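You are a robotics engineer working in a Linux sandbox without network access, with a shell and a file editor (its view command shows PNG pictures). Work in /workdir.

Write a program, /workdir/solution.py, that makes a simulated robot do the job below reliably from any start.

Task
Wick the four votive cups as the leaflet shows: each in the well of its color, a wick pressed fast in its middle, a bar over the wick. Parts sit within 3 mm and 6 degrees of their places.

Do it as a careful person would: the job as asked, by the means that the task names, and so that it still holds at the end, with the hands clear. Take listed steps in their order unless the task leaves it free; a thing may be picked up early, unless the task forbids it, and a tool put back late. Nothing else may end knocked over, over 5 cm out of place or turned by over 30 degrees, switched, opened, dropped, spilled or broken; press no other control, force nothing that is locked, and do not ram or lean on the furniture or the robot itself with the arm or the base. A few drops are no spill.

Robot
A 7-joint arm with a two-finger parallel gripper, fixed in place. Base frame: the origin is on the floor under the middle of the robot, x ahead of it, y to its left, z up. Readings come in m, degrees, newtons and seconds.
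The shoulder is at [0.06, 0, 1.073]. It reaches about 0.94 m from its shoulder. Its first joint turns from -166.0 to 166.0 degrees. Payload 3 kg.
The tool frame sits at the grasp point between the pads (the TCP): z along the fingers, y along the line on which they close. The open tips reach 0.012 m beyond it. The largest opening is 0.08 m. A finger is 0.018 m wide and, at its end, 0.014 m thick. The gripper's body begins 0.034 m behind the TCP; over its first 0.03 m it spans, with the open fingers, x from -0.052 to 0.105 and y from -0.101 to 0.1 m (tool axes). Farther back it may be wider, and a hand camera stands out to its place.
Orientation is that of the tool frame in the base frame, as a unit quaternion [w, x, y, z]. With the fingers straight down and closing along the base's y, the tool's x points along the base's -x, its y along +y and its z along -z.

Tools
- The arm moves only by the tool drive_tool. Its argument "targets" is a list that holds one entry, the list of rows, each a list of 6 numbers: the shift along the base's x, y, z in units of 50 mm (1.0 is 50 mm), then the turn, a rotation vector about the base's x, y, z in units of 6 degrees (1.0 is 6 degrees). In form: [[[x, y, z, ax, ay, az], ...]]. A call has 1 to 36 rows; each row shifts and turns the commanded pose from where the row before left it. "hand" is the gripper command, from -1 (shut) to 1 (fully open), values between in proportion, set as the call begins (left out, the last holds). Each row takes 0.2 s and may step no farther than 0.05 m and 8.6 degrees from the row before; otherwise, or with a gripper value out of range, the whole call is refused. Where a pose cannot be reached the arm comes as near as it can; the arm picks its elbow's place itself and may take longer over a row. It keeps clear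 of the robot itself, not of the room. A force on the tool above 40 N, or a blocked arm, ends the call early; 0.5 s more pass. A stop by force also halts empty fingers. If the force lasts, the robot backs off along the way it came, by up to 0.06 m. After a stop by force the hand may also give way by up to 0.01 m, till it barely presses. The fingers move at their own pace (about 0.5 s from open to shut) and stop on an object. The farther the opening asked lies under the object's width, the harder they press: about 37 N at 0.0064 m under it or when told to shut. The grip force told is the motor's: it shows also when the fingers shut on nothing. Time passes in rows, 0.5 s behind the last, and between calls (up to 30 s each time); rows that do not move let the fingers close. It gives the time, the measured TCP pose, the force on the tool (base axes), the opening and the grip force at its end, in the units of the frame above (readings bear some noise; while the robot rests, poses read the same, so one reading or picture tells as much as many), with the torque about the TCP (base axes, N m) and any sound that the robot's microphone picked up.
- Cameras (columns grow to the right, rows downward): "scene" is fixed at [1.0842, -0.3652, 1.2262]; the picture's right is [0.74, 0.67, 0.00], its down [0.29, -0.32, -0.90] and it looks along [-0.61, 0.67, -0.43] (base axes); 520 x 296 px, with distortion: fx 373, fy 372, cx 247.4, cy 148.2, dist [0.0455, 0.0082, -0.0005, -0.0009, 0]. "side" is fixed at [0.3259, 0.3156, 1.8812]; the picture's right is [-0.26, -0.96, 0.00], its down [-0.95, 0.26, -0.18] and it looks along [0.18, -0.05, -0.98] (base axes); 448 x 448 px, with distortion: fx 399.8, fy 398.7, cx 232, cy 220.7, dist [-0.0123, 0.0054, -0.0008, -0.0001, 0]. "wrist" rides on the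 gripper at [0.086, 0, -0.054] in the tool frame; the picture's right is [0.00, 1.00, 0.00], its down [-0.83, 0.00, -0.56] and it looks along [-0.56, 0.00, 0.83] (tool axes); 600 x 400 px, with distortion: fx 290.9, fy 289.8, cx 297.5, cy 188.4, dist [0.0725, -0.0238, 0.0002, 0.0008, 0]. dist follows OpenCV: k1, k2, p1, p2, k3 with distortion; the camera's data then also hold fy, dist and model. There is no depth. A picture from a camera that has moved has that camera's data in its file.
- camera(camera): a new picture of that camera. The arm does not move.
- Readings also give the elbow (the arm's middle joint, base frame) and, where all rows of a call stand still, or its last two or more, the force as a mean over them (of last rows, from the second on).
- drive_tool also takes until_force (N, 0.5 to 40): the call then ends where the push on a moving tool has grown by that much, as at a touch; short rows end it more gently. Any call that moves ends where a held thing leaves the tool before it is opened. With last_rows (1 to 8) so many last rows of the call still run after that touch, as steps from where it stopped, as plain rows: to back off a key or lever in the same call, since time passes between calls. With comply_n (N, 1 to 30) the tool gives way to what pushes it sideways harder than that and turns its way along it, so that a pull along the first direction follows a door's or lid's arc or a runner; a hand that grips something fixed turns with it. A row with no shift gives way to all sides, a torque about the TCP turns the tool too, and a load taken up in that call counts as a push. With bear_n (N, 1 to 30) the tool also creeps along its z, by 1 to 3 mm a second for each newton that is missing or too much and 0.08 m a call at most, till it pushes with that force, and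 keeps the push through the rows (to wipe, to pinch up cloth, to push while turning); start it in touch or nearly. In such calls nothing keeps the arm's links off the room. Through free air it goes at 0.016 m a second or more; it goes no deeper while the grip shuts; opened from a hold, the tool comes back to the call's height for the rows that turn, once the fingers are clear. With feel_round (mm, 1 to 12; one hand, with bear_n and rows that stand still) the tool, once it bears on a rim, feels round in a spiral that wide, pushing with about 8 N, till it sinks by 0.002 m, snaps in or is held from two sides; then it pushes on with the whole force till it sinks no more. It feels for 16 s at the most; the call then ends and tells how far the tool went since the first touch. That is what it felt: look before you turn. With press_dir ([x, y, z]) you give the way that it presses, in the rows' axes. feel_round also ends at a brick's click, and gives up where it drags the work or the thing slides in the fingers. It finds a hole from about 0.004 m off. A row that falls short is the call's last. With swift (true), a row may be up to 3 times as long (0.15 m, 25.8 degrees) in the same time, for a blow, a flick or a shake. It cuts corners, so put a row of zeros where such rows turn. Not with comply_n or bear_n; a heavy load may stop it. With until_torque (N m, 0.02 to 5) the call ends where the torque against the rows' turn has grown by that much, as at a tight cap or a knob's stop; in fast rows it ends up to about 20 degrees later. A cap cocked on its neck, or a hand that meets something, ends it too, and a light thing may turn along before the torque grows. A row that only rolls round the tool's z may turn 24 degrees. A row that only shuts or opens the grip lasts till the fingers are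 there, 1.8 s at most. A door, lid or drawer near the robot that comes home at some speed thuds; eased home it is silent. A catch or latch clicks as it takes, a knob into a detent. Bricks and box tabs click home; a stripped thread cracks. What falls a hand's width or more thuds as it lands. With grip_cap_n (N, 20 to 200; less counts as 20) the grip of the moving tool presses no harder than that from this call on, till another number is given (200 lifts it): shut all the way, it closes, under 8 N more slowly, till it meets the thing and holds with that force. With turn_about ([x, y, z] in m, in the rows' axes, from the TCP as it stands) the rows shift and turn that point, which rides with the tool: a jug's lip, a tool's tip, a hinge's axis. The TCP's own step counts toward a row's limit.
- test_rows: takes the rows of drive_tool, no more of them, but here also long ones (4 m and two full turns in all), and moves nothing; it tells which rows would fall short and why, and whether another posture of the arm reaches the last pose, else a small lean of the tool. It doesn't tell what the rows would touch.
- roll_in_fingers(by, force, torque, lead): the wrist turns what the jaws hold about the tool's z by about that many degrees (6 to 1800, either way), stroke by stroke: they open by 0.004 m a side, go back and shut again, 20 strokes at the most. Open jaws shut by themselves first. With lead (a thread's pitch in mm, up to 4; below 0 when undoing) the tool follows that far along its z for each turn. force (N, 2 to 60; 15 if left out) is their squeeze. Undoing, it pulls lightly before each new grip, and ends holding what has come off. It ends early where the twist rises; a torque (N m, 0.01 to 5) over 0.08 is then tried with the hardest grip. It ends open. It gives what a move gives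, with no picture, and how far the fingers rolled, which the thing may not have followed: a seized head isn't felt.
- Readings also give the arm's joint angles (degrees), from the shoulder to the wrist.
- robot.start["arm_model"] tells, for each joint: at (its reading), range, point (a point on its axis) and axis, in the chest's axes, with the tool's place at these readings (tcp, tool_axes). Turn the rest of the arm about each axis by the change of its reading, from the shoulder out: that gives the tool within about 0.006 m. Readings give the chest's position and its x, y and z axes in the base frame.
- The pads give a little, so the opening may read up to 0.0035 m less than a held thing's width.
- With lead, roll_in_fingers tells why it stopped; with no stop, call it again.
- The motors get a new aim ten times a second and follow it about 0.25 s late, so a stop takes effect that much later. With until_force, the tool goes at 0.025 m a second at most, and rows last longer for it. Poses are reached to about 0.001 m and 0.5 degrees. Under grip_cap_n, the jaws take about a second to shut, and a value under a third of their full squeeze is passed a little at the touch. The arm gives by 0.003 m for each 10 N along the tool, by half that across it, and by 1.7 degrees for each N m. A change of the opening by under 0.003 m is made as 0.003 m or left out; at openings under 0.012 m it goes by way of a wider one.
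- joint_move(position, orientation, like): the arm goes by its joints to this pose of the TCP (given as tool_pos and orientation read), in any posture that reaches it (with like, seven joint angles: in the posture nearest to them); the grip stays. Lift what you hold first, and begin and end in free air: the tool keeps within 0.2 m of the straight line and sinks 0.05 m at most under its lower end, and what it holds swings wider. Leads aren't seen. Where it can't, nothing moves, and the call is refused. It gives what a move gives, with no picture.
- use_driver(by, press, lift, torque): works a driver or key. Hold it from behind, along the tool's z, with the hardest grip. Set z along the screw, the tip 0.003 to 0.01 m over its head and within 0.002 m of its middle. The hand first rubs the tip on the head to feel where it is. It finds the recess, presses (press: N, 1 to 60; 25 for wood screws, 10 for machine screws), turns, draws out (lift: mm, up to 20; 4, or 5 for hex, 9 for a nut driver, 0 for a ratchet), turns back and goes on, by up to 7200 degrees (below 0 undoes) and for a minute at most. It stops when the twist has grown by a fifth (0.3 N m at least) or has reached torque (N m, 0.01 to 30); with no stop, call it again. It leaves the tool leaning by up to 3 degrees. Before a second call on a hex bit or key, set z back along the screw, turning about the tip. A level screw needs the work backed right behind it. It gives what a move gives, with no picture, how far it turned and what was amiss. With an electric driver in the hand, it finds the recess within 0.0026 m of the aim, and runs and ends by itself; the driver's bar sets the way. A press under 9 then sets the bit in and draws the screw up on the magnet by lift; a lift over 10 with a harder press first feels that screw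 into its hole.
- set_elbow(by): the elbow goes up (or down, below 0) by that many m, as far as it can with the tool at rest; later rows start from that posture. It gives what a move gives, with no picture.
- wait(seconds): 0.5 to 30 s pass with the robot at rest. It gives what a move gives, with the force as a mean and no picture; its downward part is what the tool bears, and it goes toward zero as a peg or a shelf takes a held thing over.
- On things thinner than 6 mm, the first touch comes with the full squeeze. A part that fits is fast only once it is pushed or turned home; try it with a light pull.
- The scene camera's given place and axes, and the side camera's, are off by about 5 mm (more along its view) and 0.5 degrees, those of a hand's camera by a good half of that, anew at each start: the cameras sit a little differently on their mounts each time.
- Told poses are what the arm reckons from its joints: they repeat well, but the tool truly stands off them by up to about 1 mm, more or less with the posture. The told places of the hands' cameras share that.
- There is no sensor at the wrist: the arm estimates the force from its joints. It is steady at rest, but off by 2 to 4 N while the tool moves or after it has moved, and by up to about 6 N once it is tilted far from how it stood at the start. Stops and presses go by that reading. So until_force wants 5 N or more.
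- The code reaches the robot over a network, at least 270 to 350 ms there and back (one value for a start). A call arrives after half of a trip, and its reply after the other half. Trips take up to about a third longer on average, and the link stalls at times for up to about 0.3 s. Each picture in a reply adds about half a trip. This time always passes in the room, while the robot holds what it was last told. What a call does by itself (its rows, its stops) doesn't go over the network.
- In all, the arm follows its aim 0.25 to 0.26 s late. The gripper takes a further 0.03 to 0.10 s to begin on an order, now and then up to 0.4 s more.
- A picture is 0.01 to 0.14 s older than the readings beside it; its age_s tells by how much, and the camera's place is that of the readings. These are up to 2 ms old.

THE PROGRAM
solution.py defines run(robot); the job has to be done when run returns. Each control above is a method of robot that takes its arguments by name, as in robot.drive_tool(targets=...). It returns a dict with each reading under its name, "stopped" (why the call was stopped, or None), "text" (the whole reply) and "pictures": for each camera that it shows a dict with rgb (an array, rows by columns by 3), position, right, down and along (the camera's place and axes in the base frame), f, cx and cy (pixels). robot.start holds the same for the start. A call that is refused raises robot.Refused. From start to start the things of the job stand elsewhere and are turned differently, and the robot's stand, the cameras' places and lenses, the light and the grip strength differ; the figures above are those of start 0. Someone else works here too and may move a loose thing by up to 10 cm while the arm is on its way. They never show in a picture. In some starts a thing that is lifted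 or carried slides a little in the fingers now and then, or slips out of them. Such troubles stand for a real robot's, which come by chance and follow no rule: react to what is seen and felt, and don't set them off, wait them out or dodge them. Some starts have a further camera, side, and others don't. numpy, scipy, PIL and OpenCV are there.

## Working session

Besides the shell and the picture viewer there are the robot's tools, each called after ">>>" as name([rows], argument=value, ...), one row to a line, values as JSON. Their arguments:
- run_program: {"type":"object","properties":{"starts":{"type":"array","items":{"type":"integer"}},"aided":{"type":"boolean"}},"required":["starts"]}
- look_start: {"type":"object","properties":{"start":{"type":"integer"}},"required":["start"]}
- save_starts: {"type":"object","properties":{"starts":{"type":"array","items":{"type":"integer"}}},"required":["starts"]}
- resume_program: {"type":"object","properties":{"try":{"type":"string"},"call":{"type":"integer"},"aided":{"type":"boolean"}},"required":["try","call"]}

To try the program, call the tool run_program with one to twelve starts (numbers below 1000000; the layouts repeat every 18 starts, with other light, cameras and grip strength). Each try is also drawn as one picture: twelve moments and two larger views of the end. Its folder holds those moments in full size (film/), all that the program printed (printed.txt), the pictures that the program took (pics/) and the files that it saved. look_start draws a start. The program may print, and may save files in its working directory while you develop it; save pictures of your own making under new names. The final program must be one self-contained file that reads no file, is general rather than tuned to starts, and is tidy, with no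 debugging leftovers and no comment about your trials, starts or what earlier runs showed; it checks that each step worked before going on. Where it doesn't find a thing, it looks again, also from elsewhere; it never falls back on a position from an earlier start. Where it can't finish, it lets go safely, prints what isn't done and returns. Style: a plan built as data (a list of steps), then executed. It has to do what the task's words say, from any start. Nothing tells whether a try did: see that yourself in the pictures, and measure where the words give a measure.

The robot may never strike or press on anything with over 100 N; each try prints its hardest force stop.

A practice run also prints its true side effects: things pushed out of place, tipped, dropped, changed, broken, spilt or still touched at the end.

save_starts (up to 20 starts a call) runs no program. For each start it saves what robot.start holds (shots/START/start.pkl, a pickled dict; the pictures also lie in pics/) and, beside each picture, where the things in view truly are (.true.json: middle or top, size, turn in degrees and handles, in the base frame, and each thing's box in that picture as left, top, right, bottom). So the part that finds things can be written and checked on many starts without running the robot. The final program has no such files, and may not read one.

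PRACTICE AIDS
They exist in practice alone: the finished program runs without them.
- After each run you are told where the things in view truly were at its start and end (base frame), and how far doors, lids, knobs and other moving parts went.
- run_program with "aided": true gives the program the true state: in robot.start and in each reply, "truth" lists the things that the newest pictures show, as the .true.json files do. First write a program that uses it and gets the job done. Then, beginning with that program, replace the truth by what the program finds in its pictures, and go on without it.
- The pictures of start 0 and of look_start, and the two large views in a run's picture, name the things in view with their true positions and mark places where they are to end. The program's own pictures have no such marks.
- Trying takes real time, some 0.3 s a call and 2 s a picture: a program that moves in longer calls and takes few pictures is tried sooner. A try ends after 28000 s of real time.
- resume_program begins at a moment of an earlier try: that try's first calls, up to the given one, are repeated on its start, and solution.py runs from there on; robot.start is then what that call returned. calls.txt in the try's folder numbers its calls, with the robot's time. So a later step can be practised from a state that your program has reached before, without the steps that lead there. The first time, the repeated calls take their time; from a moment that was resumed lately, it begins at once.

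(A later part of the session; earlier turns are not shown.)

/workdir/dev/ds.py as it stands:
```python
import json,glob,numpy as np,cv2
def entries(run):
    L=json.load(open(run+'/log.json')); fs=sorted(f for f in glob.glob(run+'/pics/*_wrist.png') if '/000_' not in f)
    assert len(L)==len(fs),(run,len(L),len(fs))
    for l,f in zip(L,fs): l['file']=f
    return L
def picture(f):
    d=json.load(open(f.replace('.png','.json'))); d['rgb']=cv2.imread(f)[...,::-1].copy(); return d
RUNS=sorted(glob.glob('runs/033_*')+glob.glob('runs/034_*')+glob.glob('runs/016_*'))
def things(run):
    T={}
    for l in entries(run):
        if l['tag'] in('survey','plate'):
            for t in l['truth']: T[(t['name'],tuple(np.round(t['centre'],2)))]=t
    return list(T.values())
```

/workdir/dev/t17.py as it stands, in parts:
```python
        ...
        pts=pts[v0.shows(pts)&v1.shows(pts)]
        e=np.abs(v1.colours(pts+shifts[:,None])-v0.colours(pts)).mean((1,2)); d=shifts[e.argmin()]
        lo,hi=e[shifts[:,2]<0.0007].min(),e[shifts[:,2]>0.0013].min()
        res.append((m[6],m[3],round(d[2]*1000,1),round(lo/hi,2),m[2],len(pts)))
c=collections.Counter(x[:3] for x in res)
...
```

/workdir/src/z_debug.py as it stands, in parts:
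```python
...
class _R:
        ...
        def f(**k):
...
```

```bash
cd /workdir && sed -i 's/^        e=np.abs(v1/        if not len(pts): print(r,n,l0["file"],cu,l0["tool_pos"],v0.tool); continue\n        e=np.abs(v1/' dev/t17.py && python3 dev/t17.py 2>&1 | cut -c1-330 | (head -5; echo ...; tail -40)
```

```text
runs/042_start108 242 runs/042_start108/pics/1191_wrist.png {'name': 'red votive cup', 'centre': [0.581, 0.534, 0.778], 'size': [0.056, 0.056, 0.052], 'yaw': -86.0, 'tilt': 0, 'foot_top_z': [0.752, 0.804]} [0.5804, 0.5332, 0.8396] [0.59246351 0.36275185 0.84045818]
runs/042_start108 393 runs/042_start108/pics/139_wrist.png {'name': 'red votive cup', 'centre': [0.58, 0.534, 0.778], 'size': [0.056, 0.056, 0.052], 'yaw': -86.0, 'tilt': 0, 'foot_top_z': [0.752, 0.804]} [0.5804, 0.5335, 0.8403] [0.60047993 0.27810707 0.8849344 ]
runs/042_start108 400 runs/042_start108/pics/1407_wrist.png {'name': 'red votive cup', 'centre': [0.58, 0.534, 0.778], 'size': [0.056, 0.056, 0.052], 'yaw': -86.0, 'tilt': 0, 'foot_top_z': [0.752, 0.804]} [0.5805, 0.5338, 0.8405] [0.59213785 0.36368898 0.84229203]
runs/042_start108 428 runs/042_start108/pics/1434_wrist.png {'name': 'blue votive cup', 'centre': [0.586, 0.449, 0.778], 'size': [0.056, 0.056, 0.052], 'yaw': -165.0, 'tilt': 0, 'foot_top_z': [0.752, 0.804]} [0.5863, 0.4489, 0.8404] [0.60028295 0.27738232 0.84006603]
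runs/042_start108 439 runs/042_start108/pics/143_wrist.png {'name': 'blue votive cup', 'centre': [0.586, 0.449, 0.778], 'size': [0.056, 0.056, 0.052], 'yaw': -165.0, 'tilt': 0, 'foot_top_z': [0.752, 0.804]} [0.5869, 0.4497, 0.8402] [0.59637255 0.31740313 0.871922  ]
...
runs/042_start119 2042 runs/042_start119/pics/957_wrist.png {'name': 'white votive cup', 'centre': [0.001, 0.597, 0.778], 'size': [0.056, 0.056, 0.052], 'yaw': -81.0, 'tilt': 0, 'foot_top_z': [0.752, 0.804]} [-0.0001, 0.5973, 0.8401] [0.17008756 0.57698723 0.84328904]
('0.752', 'False', np.float64(-1.0)) 2 [np.float32(0.97), np.float32(0.97)]
('0.752', 'False', np.float64(-0.5)) 8 [np.float32(0.52), np.float32(0.48), np.float32(0.51), np.float32(0.56), np.float32(0.42), np.float32(0.64), np.float32(0.71), np.float32(0.99)]
('0.752', 'False', np.float64(0.0)) 11 [np.float32(0.78), np.float32(0.63), np.float32(0.66), np.float32(0.78), np.float32(0.7), np.float32(0.61), np.float32(0.62), np.float32(0.68)]
('0.752', 'False', np.float64(0.5)) 4 [np.float32(0.63), np.float32(0.75), np.float32(0.95), np.float32(0.92)]
('0.752', 'False', np.float64(1.0)) 1 [np.float32(0.99)]
('0.752', 'True', np.float64(-1.0)) 12 [np.float32(0.73), np.float32(0.9), np.float32(0.66), np.float32(0.93), np.float32(0.64), np.float32(0.99), np.float32(0.75), np.float32(0.49)]
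('0.752', 'True', np.float64(-0.5)) 29 [np.float32(0.92), np.float32(0.84), np.float32(0.66), np.float32(0.61), np.float32(0.55), np.float32(0.65), np.float32(0.62), np.float32(0.54)]
('0.752', 'True', np.float64(0.0)) 42 [np.float32(0.96), np.float32(0.74), np.float32(0.53), np.float32(0.5), np.float32(0.94), np.float32(0.37), np.float32(0.4), np.float32(0.79)]
('0.752', 'True', np.float64(0.5)) 21 [np.float32(0.82), np.float32(0.55), np.float32(0.62), np.float32(0.6), np.float32(0.81), np.float32(0.58), np.float32(0.7), np.float32(0.94)]
('0.752', 'True', np.float64(1.0)) 4 [np.float32(0.99), np.float32(1.0), np.float32(1.06), np.float32(0.97)]
('0.752', 'True', np.float64(1.5)) 4 [np.float32(1.03), np.float32(1.01), np.float32(1.01), np.float32(1.0)]
('0.752', 'True', np.float64(2.0)) 2 [np.float32(1.03), np.float32(1.04)]
('0.752', 'True', np.float64(3.0)) 1 [np.float32(1.02)]
('0.753', 'True', np.float64(0.5)) 1 [np.float32(0.98)]
('0.754', 'False', np.float64(-0.5)) 1 [np.float32(0.67)]
('0.754', 'False', np.float64(0.0)) 2 [np.float32(0.96), np.float32(0.8)]
('0.754', 'False', np.float64(0.5)) 1 [np.float32(0.65)]
('0.754', 'False', np.float64(1.5)) 2 [np.float32(1.37), np.float32(1.48)]
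('0.754', 'False', np.float64(2.0)) 3 [np.float32(1.61), np.float32(1.14), np.float32(2.53)]
('0.754', 'False', np.float64(2.5)) 3 [np.float32(1.64), np.float32(2.29), np.float32(3.19)]
('0.754', 'False', np.float64(3.0)) 2 [np.float32(1.36), np.float32(2.32)]
('0.754', 'True', np.float64(-1.0)) 1 [np.float32(0.9)]
('0.754', 'True', np.float64(0.0)) 3 [np.float32(0.47), np.float32(0.95), np.float32(0.7)]
('0.754', 'True', np.float64(1.5)) 1 [np.float32(1.55)]
('0.754', 'True', np.float64(2.0)) 1 [np.float32(2.63)]
('0.754', 'True', np.float64(2.5)) 3 [np.float32(2.69), np.float32(3.62), np.float32(2.87)]
('0.754', 'True', np.float64(3.5)) 1 [np.float32(2.14)]
('0.755', 'False', np.float64(-1.0)) 1 [np.float32(0.99)]
('0.755', 'False', np.float64(-0.5)) 1 [np.float32(0.54)]
('0.755', 'False', np.float64(0.0)) 2 [np.float32(1.0), np.float32(0.53)]
('0.755', 'False', np.float64(0.5)) 2 [np.float32(0.58), np.float32(0.76)]
('0.755', 'False', np.float64(2.5)) 2 [np.float32(3.18), np.float32(1.6)]
('0.755', 'False', np.float64(3.0)) 2 [np.float32(2.47), np.float32(2.1)]
('0.755', 'False', np.float64(3.5)) 2 [np.float32(1.63), np.float32(3.2)]
('0.755', 'True', np.float64(0.5)) 1 [np.float32(0.61)]
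('0.755', 'True', np.float64(2.0)) 3 [np.float32(2.71), np.float32(1.59), np.float32(2.3)]
('0.755', 'True', np.float64(2.5)) 2 [np.float32(2.53), np.float32(2.44)]
('0.755', 'True', np.float64(3.0)) 1 [np.float32(2.17)]
[0.63       0.99000001 1.03599997 1.05999994] [0.47       0.54400002 1.60000002]
```

```bash
cd /workdir && python3 - <<'E'
s=open('dev/ds.py').read()
s=s.replace("if '/000_' not in f)","if '/000_' not in f); fs.sort(key=lambda f:int(f.split('/')[-1].split('_')[0]))")
open('dev/ds.py','w').write(s)
s=open('dev/t17.py').read()
s=s.replace("round(d[2]*1000,1),round(lo/hi,2)","float(round(d[2]*1000,1)),round(float(lo/hi),2)")
open('dev/t17.py','w').write(s)
E
python3 dev/t17.py 2>&1 | cut -c1-200 | tail -32
```

```text
('0.752', 'False', -1.0) 4 [0.58, 0.69, 0.67, 0.65]
('0.752', 'False', -0.5) 10 [0.61, 0.52, 0.83, 0.55, 0.43, 0.67, 0.44, 0.61]
('0.752', 'False', 0.0) 16 [0.77, 0.55, 0.54, 0.65, 0.81, 0.79, 0.7, 0.67]
('0.752', 'False', 0.5) 5 [0.79, 0.64, 0.97, 0.82, 0.87]
('0.752', 'False', 1.0) 4 [0.82, 0.95, 0.88, 0.93]
('0.752', 'True', -1.0) 22 [0.47, 0.53, 0.49, 0.61, 0.55, 0.5, 0.61, 0.68]
('0.752', 'True', -0.5) 43 [0.53, 0.45, 0.39, 0.45, 0.45, 0.38, 0.46, 0.39]
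('0.752', 'True', 0.0) 72 [0.53, 0.46, 0.5, 0.47, 0.42, 0.39, 0.74, 0.36]
('0.752', 'True', 0.5) 48 [0.93, 0.96, 0.62, 0.53, 0.71, 0.43, 0.77, 0.51]
('0.752', 'True', 1.0) 9 [0.98, 0.93, 0.87, 0.99, 0.98, 0.85, 0.73, 0.97]
('0.753', 'True', 0.5) 1 [0.98]
('0.754', 'False', 1.5) 3 [1.4, 1.36, 1.48]
('0.754', 'False', 2.0) 7 [1.36, 1.53, 1.17, 1.83, 1.65, 1.68, 2.46]
('0.754', 'False', 2.5) 5 [1.64, 2.35, 1.39, 1.66, 3.08]
('0.754', 'False', 3.0) 2 [2.27, 2.48]
('0.754', 'False', 3.5) 1 [1.96]
('0.754', 'True', 1.0) 1 [1.08]
('0.754', 'True', 1.5) 1 [1.54]
('0.754', 'True', 2.0) 4 [2.66, 3.09, 3.2, 2.12]
('0.754', 'True', 2.5) 6 [2.75, 4.01, 2.92, 2.29, 2.99, 2.18]
('0.754', 'True', 3.5) 2 [2.16, 2.48]
('0.755', 'False', 1.5) 1 [1.61]
('0.755', 'False', 2.0) 2 [1.63, 2.16]
('0.755', 'False', 2.5) 4 [3.2, 1.21, 2.58, 2.08]
('0.755', 'False', 3.0) 7 [2.11, 2.25, 2.41, 2.36, 2.11, 2.77, 1.62]
('0.755', 'False', 3.5) 4 [2.1, 2.4, 1.65, 3.1]
('0.755', 'True', 2.0) 3 [1.57, 2.3, 1.55]
('0.755', 'True', 2.5) 5 [2.25, 1.93, 2.45, 2.45, 2.61]
('0.755', 'True', 3.0) 2 [2.11, 3.47]
[0.59   0.82   0.9768 0.99  ] [1.08   1.3525 2.16  ]
```

```bash
cd /workdir && grep -n -B6 -A14 "does not sit in its place" runs/042_start117/out.txt | cut -c1-190; grep -n -B22 -A3 "does not go down" runs/042_start118/out.txt | cut -c1-190;  grep -n -B3 -A3 "not show above" runs/042_start112/out.txt | cut -c1-190
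```

```text
658-1294.3 #866   > check_seat bar white
659-1296.1 #868     m plate q0.87 d [-0.1  0.2  0.1 -0.   0.   0. ] tool  err [-1.7  0.4  0.8] tilt 0
660-1296.1 #868     m bar q0.28 d [-0.7 -0.9 -0.  -0.7  0.   0.2] tool [ 0.7 -0.2 72.3] err [-1.5  0.3 -0. ] tilt 0
661-1298.9 #870     m plate q0.75 d [-0.1 -0.2  0.   0.   0.   0. ] tool  err [-1.8  0.2  0.9] tilt 0
662-1298.9 #870     m bar q0.33 d [-0.6 -0.9  0.1  0.   0.  -0.1] tool [ 1.6  0.8 57.1] err [-1.5  0.1  0.1] tilt 0
663-1298.9 #870     m bar q0.33 d [-0.1 -2.  -4.4  0.2  0.1  0.3] tool [ 2.8  0.8 55.6] err [-1.1 -1.   1.6] tilt 0
664:1298.9 #870 PRINT last look at the white cup: the bar does not sit in its place
665-1301.6 #871 > lay_bar white
666-1301.6 #871   > search [0.465  0.582  0.9249]
667-1356.6 #897     stock + <bar  [  0.8233   0.4039   0.754  134.    ] s0.69 m0> -
668-1386.0 #907   > approach <bar  [  0.8233   0.4039   0.754  134.    ] s0.69 m0> <g 30 t-44 a0 w0.016>
669-1395.1 #909     m bar q0.16 d [ 1.1 -4.  -0.   0.1  0.   0. ] tool  err [ 358.4 -181.1  -59. ] tilt 0
670-1395.1 #909   < approach -> False
671-1395.1 #909   > search [  0.8233   0.4039   0.754  134.       0.       0.    ]
672-1463.6 #945   > approach <bar  [  0.8233   0.4039   0.754  134.    ] s0.69 m4> <g 30 t-44 a0 w0.016>
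673-1472.8 #947     m bar q0.14 d [-0.6 -1.8 -0.  -1.   0.   0. ] tool  err [ 356.8 -178.9  -59. ] tilt 0
674-1472.8 #947   < approach -> False
675-1472.8 #947   > search [0.7568 0.4232 0.8316]
676-1538.8 #983 PRINT last look at the white cup: there is no bar that the hand can get at
677-1538.8 #983 > lay_bar white
678-1538.8 #983   > search [-0.2894  0.5359  0.9995]
201- 497.4 #267     m bar q0.88 d [ 1.  -0.9 -0.2 -0.   0.2  0.1] tool [-1.2  0.4  6. ] err [-0.4 -0.4 -1. ] tilt 1
202- 497.4 #267     m bar q0.62 d [-0.3 -0.   0.7  0.1  0.1  1. ] tool [0.4 0.4 5.1] err [-1.7  0.5 -0.1] tilt 1
203- 497.4 #267     m bar q0.84 d [ 0.5 -0.6  0.1 -0.1  0.6 -1.6] tool [-0.5  0.4  5.7] err [-0.9 -0.1 -0.7] tilt 1
204- 497.4 #267     m rim q0.91 d [ 0.5  1.1 -0.2  0.  -0.1  0. ] tool [ 0.3  2.  58.1] err [-1.1  0.6 -0.2] tilt 0
205- 499.5 #269     m bar q0.87 d [ 0.1 -0.4 -0.1  0.1  0.6 -0.1] tool [-0.3  0.4  5.6] err [-1.1  0.2 -1.1] tilt 1
206- 499.5 #269     m bar q0.55 d [-5.   2.9 -0.  -0.1  0.1  1.4] tool [5.8 0.3 5.6] err [-6.2  3.5 -1. ] tilt 1
207- 499.5 #269     m bar q0.61 d [-0.3 -0.5 -2.  -0.5  0.3  0.8] tool [0.  0.2 7.6] err [-1.5  0.1 -3. ] tilt 1
208- 499.5 #269     m rim q0.88 d [ 0.3  1.  -0.3  0.  -0.   0.1] tool [-2.3  1.1 57.9] err [-1.3  0.5 -0.3] tilt 0
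209- 501.4 #271     m bar q0.84 d [ 0.  -0.4 -0.   0.1  0.4 -0.1] tool [-0.3  0.4  5.6] err [-1.1  0.2 -1. ] tilt 1
210- 501.4 #271     m bar q0.44 d [-3.7  1.3 -1.8 -0.3 -0.   0. ] tool [ 3.8 -0.1  7.3] err [-4.8  1.9 -2.8] tilt 1
211- 501.4 #271     m bar q0.65 d [-0.3 -0.7 -1.9 -0.7  0.2  0.4] tool [-0.1  0.   7.5] err [-1.4 -0.1 -2.9] tilt 1
212- 501.4 #271     m rim q0.89 d [ 0.2  1.  -0.3  0.  -0.   0.1] tool [-2.3  1.2 57.9] err [-1.3  0.5 -0.3] tilt 0
213- 503.4 #273     m bar q0.86 d [ 0.8 -0.8 -0.5 -0.   0.   0.1] tool [-1.2  0.4  6. ] err [ 0.1  0.  -1.5] tilt 1
214- 503.4 #273     m bar q0.62 d [-0.9  0.4  0.7  0.1  0.   0.2] tool [0.9 0.5 4.8] err [-1.6  1.2 -0.3] tilt 1
215- 503.4 #273     m bar q0.82 d [ 0.4 -0.6 -0.4 -0.   0.7 -1.7] tool [-0.8  0.4  5.9] err [-0.3  0.2 -1.4] tilt 1
216- 503.4 #273     m rim q0.89 d [ 0.3  1.1 -0.3  0.  -0.   0.1] tool [-1.3  0.1 57.8] err [-1.3  0.5 -0.3] tilt 0
217- 505.3 #275     m bar q0.86 d [ 1.1 -0.7 -0.8  0.1  0.2  0. ] tool [-1.3  0.4  6.1] err [-0.2 -0.3 -1.7] tilt 1
218- 505.3 #275     m bar q0.66 d [-0.5  0.3  0.4  0.  -0.   0.6] tool [0.6 0.4 4.9] err [-1.8  0.7 -0.5] tilt 1
219- 505.3 #275     m bar q0.69 d [ 1.6 -1.2 -1.4 -0.2 -0.1 -0.3] tool [-2.   0.3  6.6] err [ 0.3 -0.8 -2.3] tilt 1
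220- 505.3 #275     m rim q0.88 d [ 0.3  1.1 -0.4  0.  -0.   0.1] tool [-2.3  1.2 57.8] err [-1.3  0.6 -0.4] tilt 0
221- 507.2 #276   < line_up -> [  0.4578   0.5207   0.8553 -33.0348   0.1572   0.0075]
222- 511.3 #277   STOP stopped in row 16: the force on the tool changed by as much as was asked; the commanded pose now lies on the row's line, as far along as the tool got [] [0.4559, 0.522
223: 511.3 #277 PRINT bar on the white cup: the bar does not go down onto the cup
224- 513.5 #278 > lay_bar white
225- 513.5 #278   > fix_wick white
226- 513.5 #278     > set_down
519-1468.4 #912     m plate q0.87 d [ 0.2 -0.   0.  -0.   0.   0. ] tool [ 11.7  42.7 124.6] err [-0.5 -1.4 -0.3] tilt 0
520-1468.4 #912     m bar q0.97 d [-2.  -0.9  0.5 -0.3 -0.   0.3] tool [ 0.7  1.6 70.9] err [-0.7 -1.7  0.5] tilt 0
521-1468.4 #912   < check_seat -> 
522:1468.4 #912 PRINT last look at the blue cup: the wick does not show above the bar
523-1470.6 #913 > lay_bar blue
524-1470.6 #913   > check_seat bar blue
525-1472.4 #915     m plate q0.87 d [-0.  0. -0. -0.  0.  0.] tool [ 11.3  42.2 124.7] err [-0.6 -1.4 -0.3] tilt 0
```

```bash
cd /workdir && for r in 110 112 116 117; do echo "== $r"; grep -n -B2 -A12 "left the tool" runs/042_start$r/out.txt | grep -v " m " | sed -e 's/stopped in row \([0-9]*\): the held thing left the tool; the commanded pose is now the measured one/ROW\1/g' | cut -c1-200 | head -14; done; grep -h "STOP" runs/042_*/out.txt | grep -v "left the tool" | cut -c1-150 | sed -e 's/^ *[0-9.]* #[0-9]* *//' | cut -c1-70 | sort | uniq -c | sort -rn | head -20
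```

```text
== 110
70- 161.0 #86   < approach -> True
71- 164.5 #88   = pick_up <cup red [0.1085 0.7372 0.792  0.    ] s0.94 m0> <g 90 t0 a0 w0.056> -> True
72: 166.1 #89   STOP ROW5 ['ROW5'] [0.107, 0.7369, 0.8632] [-1.6, -0.4, -0.4] 0.0 [76.1, 48.8, 14.1, 77.1, -12.8, 55.9, 2.8]
73- 166.1 #89 PRINT red cup: the cup slipped out of the fingers
74- 169.5 #91 > seat_cup red
75- 169.5 #91   > search [0.1069 0.7366 0.9257]
76- 171.7 #93     stock + <cup red [0.1125 0.7272 0.792  0.    ] s0.93 m0> -
77- 171.7 #93   > approach <cup red [0.1125 0.7272 0.792  0.    ] s0.93 m0> <g 90 t0 a0 w0.056>
81- 182.7 #100   < approach -> True
82- 186.1 #102   = pick_up <cup red [0.1117 0.7275 0.792  0.    ] s0.93 m0> <g 90 t0 a0 w0.056> -> True
84- 193.9 #105   > line_up  0.0008
== 112
261- 571.4 #344   < approach -> True
262- 574.9 #346   = pick_up <bar  [ 0.5423  0.4039  0.754  93.1083] s0.89 m0> <g 0 t0 a0 w0.016> -> True
263: 580.2 #347   STOP ROW23 ['heard: thud', 'ROW23'] [0.2668, 0.6173, 0.8762] [0.5, 1.0, 0.7] 0.0 [68.6, 31.5, 3.3, 104.0, -3.2, 44.7, -18.3]
264- 580.2 #347 PRINT bar on the green cup: the bar slipped out of the fingers
265- 583.5 #349 > lay_bar green
266- 583.5 #349   > search [  0.4321   0.4109   0.754  128.       0.       0.    ]
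267- 630.3 #377   > approach <bar  [  0.4321   0.4109   0.754  128.    ] s0.94 m0> <g 0 t0 a0 w0.016>
271- 645.7 #384   < approach -> True
272- 649.3 #386   = pick_up <bar  [  0.4327   0.4107   0.754  127.815 ] s0.94 m0> <g 0 t0 a0 w0.016> -> True
274- 657.4 #388   > wick_offset green
== 116
== 117
171- 384.1 #228   < approach -> True
172- 387.7 #230   = pick_up <wick  [0.5428 0.3044 0.74   0.    ] s0.94 m0> <g 345 t0 a0 w0.0024> -> True
173: 392.1 #231   STOP ROW19 ['heard: thud', 'ROW19'] [0.4102, 0.4557, 0.9148] [0.4, -0.8, 0.4] 0.0 [34.7, 17.4, 18.1, 121.5, -8.2, 42.2, -3.0]
174- 392.1 #231 PRINT wick in the blue cup: the wick slipped out of the fingers
175- 394.9 #233 > fix_wick blue
176- 394.9 #233   > search [0.5125 0.3367 0.74   0.     0.     0.    ]
177- 397.6 #235     stock + <wick  [0.4381 0.4342 0.74   0.    ] s0.87 m0> -
178- 397.6 #235   > approach <wick  [0.5125 0.3367 0.74   0.    ] s0.95 m0> <g 30 t0 a0 w0.0024>
182- 409.0 #242   < approach -> True
183- 412.5 #244   = pick_up <wick  [0.5123 0.3373 0.74   0.    ] s0.95 m0> <g 30 t0 a0 w0.0024> -> True
185- 418.3 #246   > line_up  0.0012
     13 STOP stopped in row 9: the force on the tool changed by as much as was
      9 STOP stopped in row 16: the force on the tool changed by as much as wa
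      4 STOP stopped in row 15: the force on the tool changed by as much as wa
      2 STOP stopped in row 8: the force on the tool changed by as much as was
      1 STOP stopped in row 7: the force on the tool changed by as much as was
      1 STOP stopped in row 13: the arm was blocked (forearm on something outs
      1 STOP None ['heard: thud, thud, thud, thud'] [0.5094, -0.0304, 1.0505] 
      1 STOP None ['heard: thud, thud, thud, thud'] [0.5089, -0.0303, 1.0498] 
      1 STOP None ['heard: thud, thud, thud, thud'] [0.4142, -0.2784, 1.0491] 
      1 STOP None ['heard: thud, thud, thud'] [0.5096, -0.0307, 1.0496] [-2.2,
      1 STOP None ['heard: thud, thud, thud'] [0.5063, -0.063, 1.0514] [-2.2, 
      1 STOP None ['heard: thud, thud, thud'] [0.5057, 0.065, 1.0509] [-0.6, 0
      1 STOP None ['heard: thud, thud, thud'] [0.5056, -0.062, 1.0506] [-0.8, 
      1 STOP None ['heard: thud, thud, thud'] [0.5054, -0.0643, 1.05] [-0.6, -
      1 STOP None ['heard: thud, thud, thud'] [0.4889, -0.136, 1.0501] [1.1, -
      1 STOP None ['heard: thud, thud, thud'] [0.488, -0.1374, 1.0508] [-0.2, 
      1 STOP None ['heard: thud, thud, thud'] [0.4767, -0.1687, 1.0501] [0.8, 
      1 STOP None ['heard: thud, thud, thud'] [0.4146, -0.2777, 1.0506] [-1.4,
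      1 STOP None ['heard: thud, thud'] [0.4775, -0.1689, 1.051] [0.7, -0.1, -
      1 STOP None ['heard: thud'] [0.5002, -0.0932, 1.0508] [2.2, 0.7, 1.3] 0.
```

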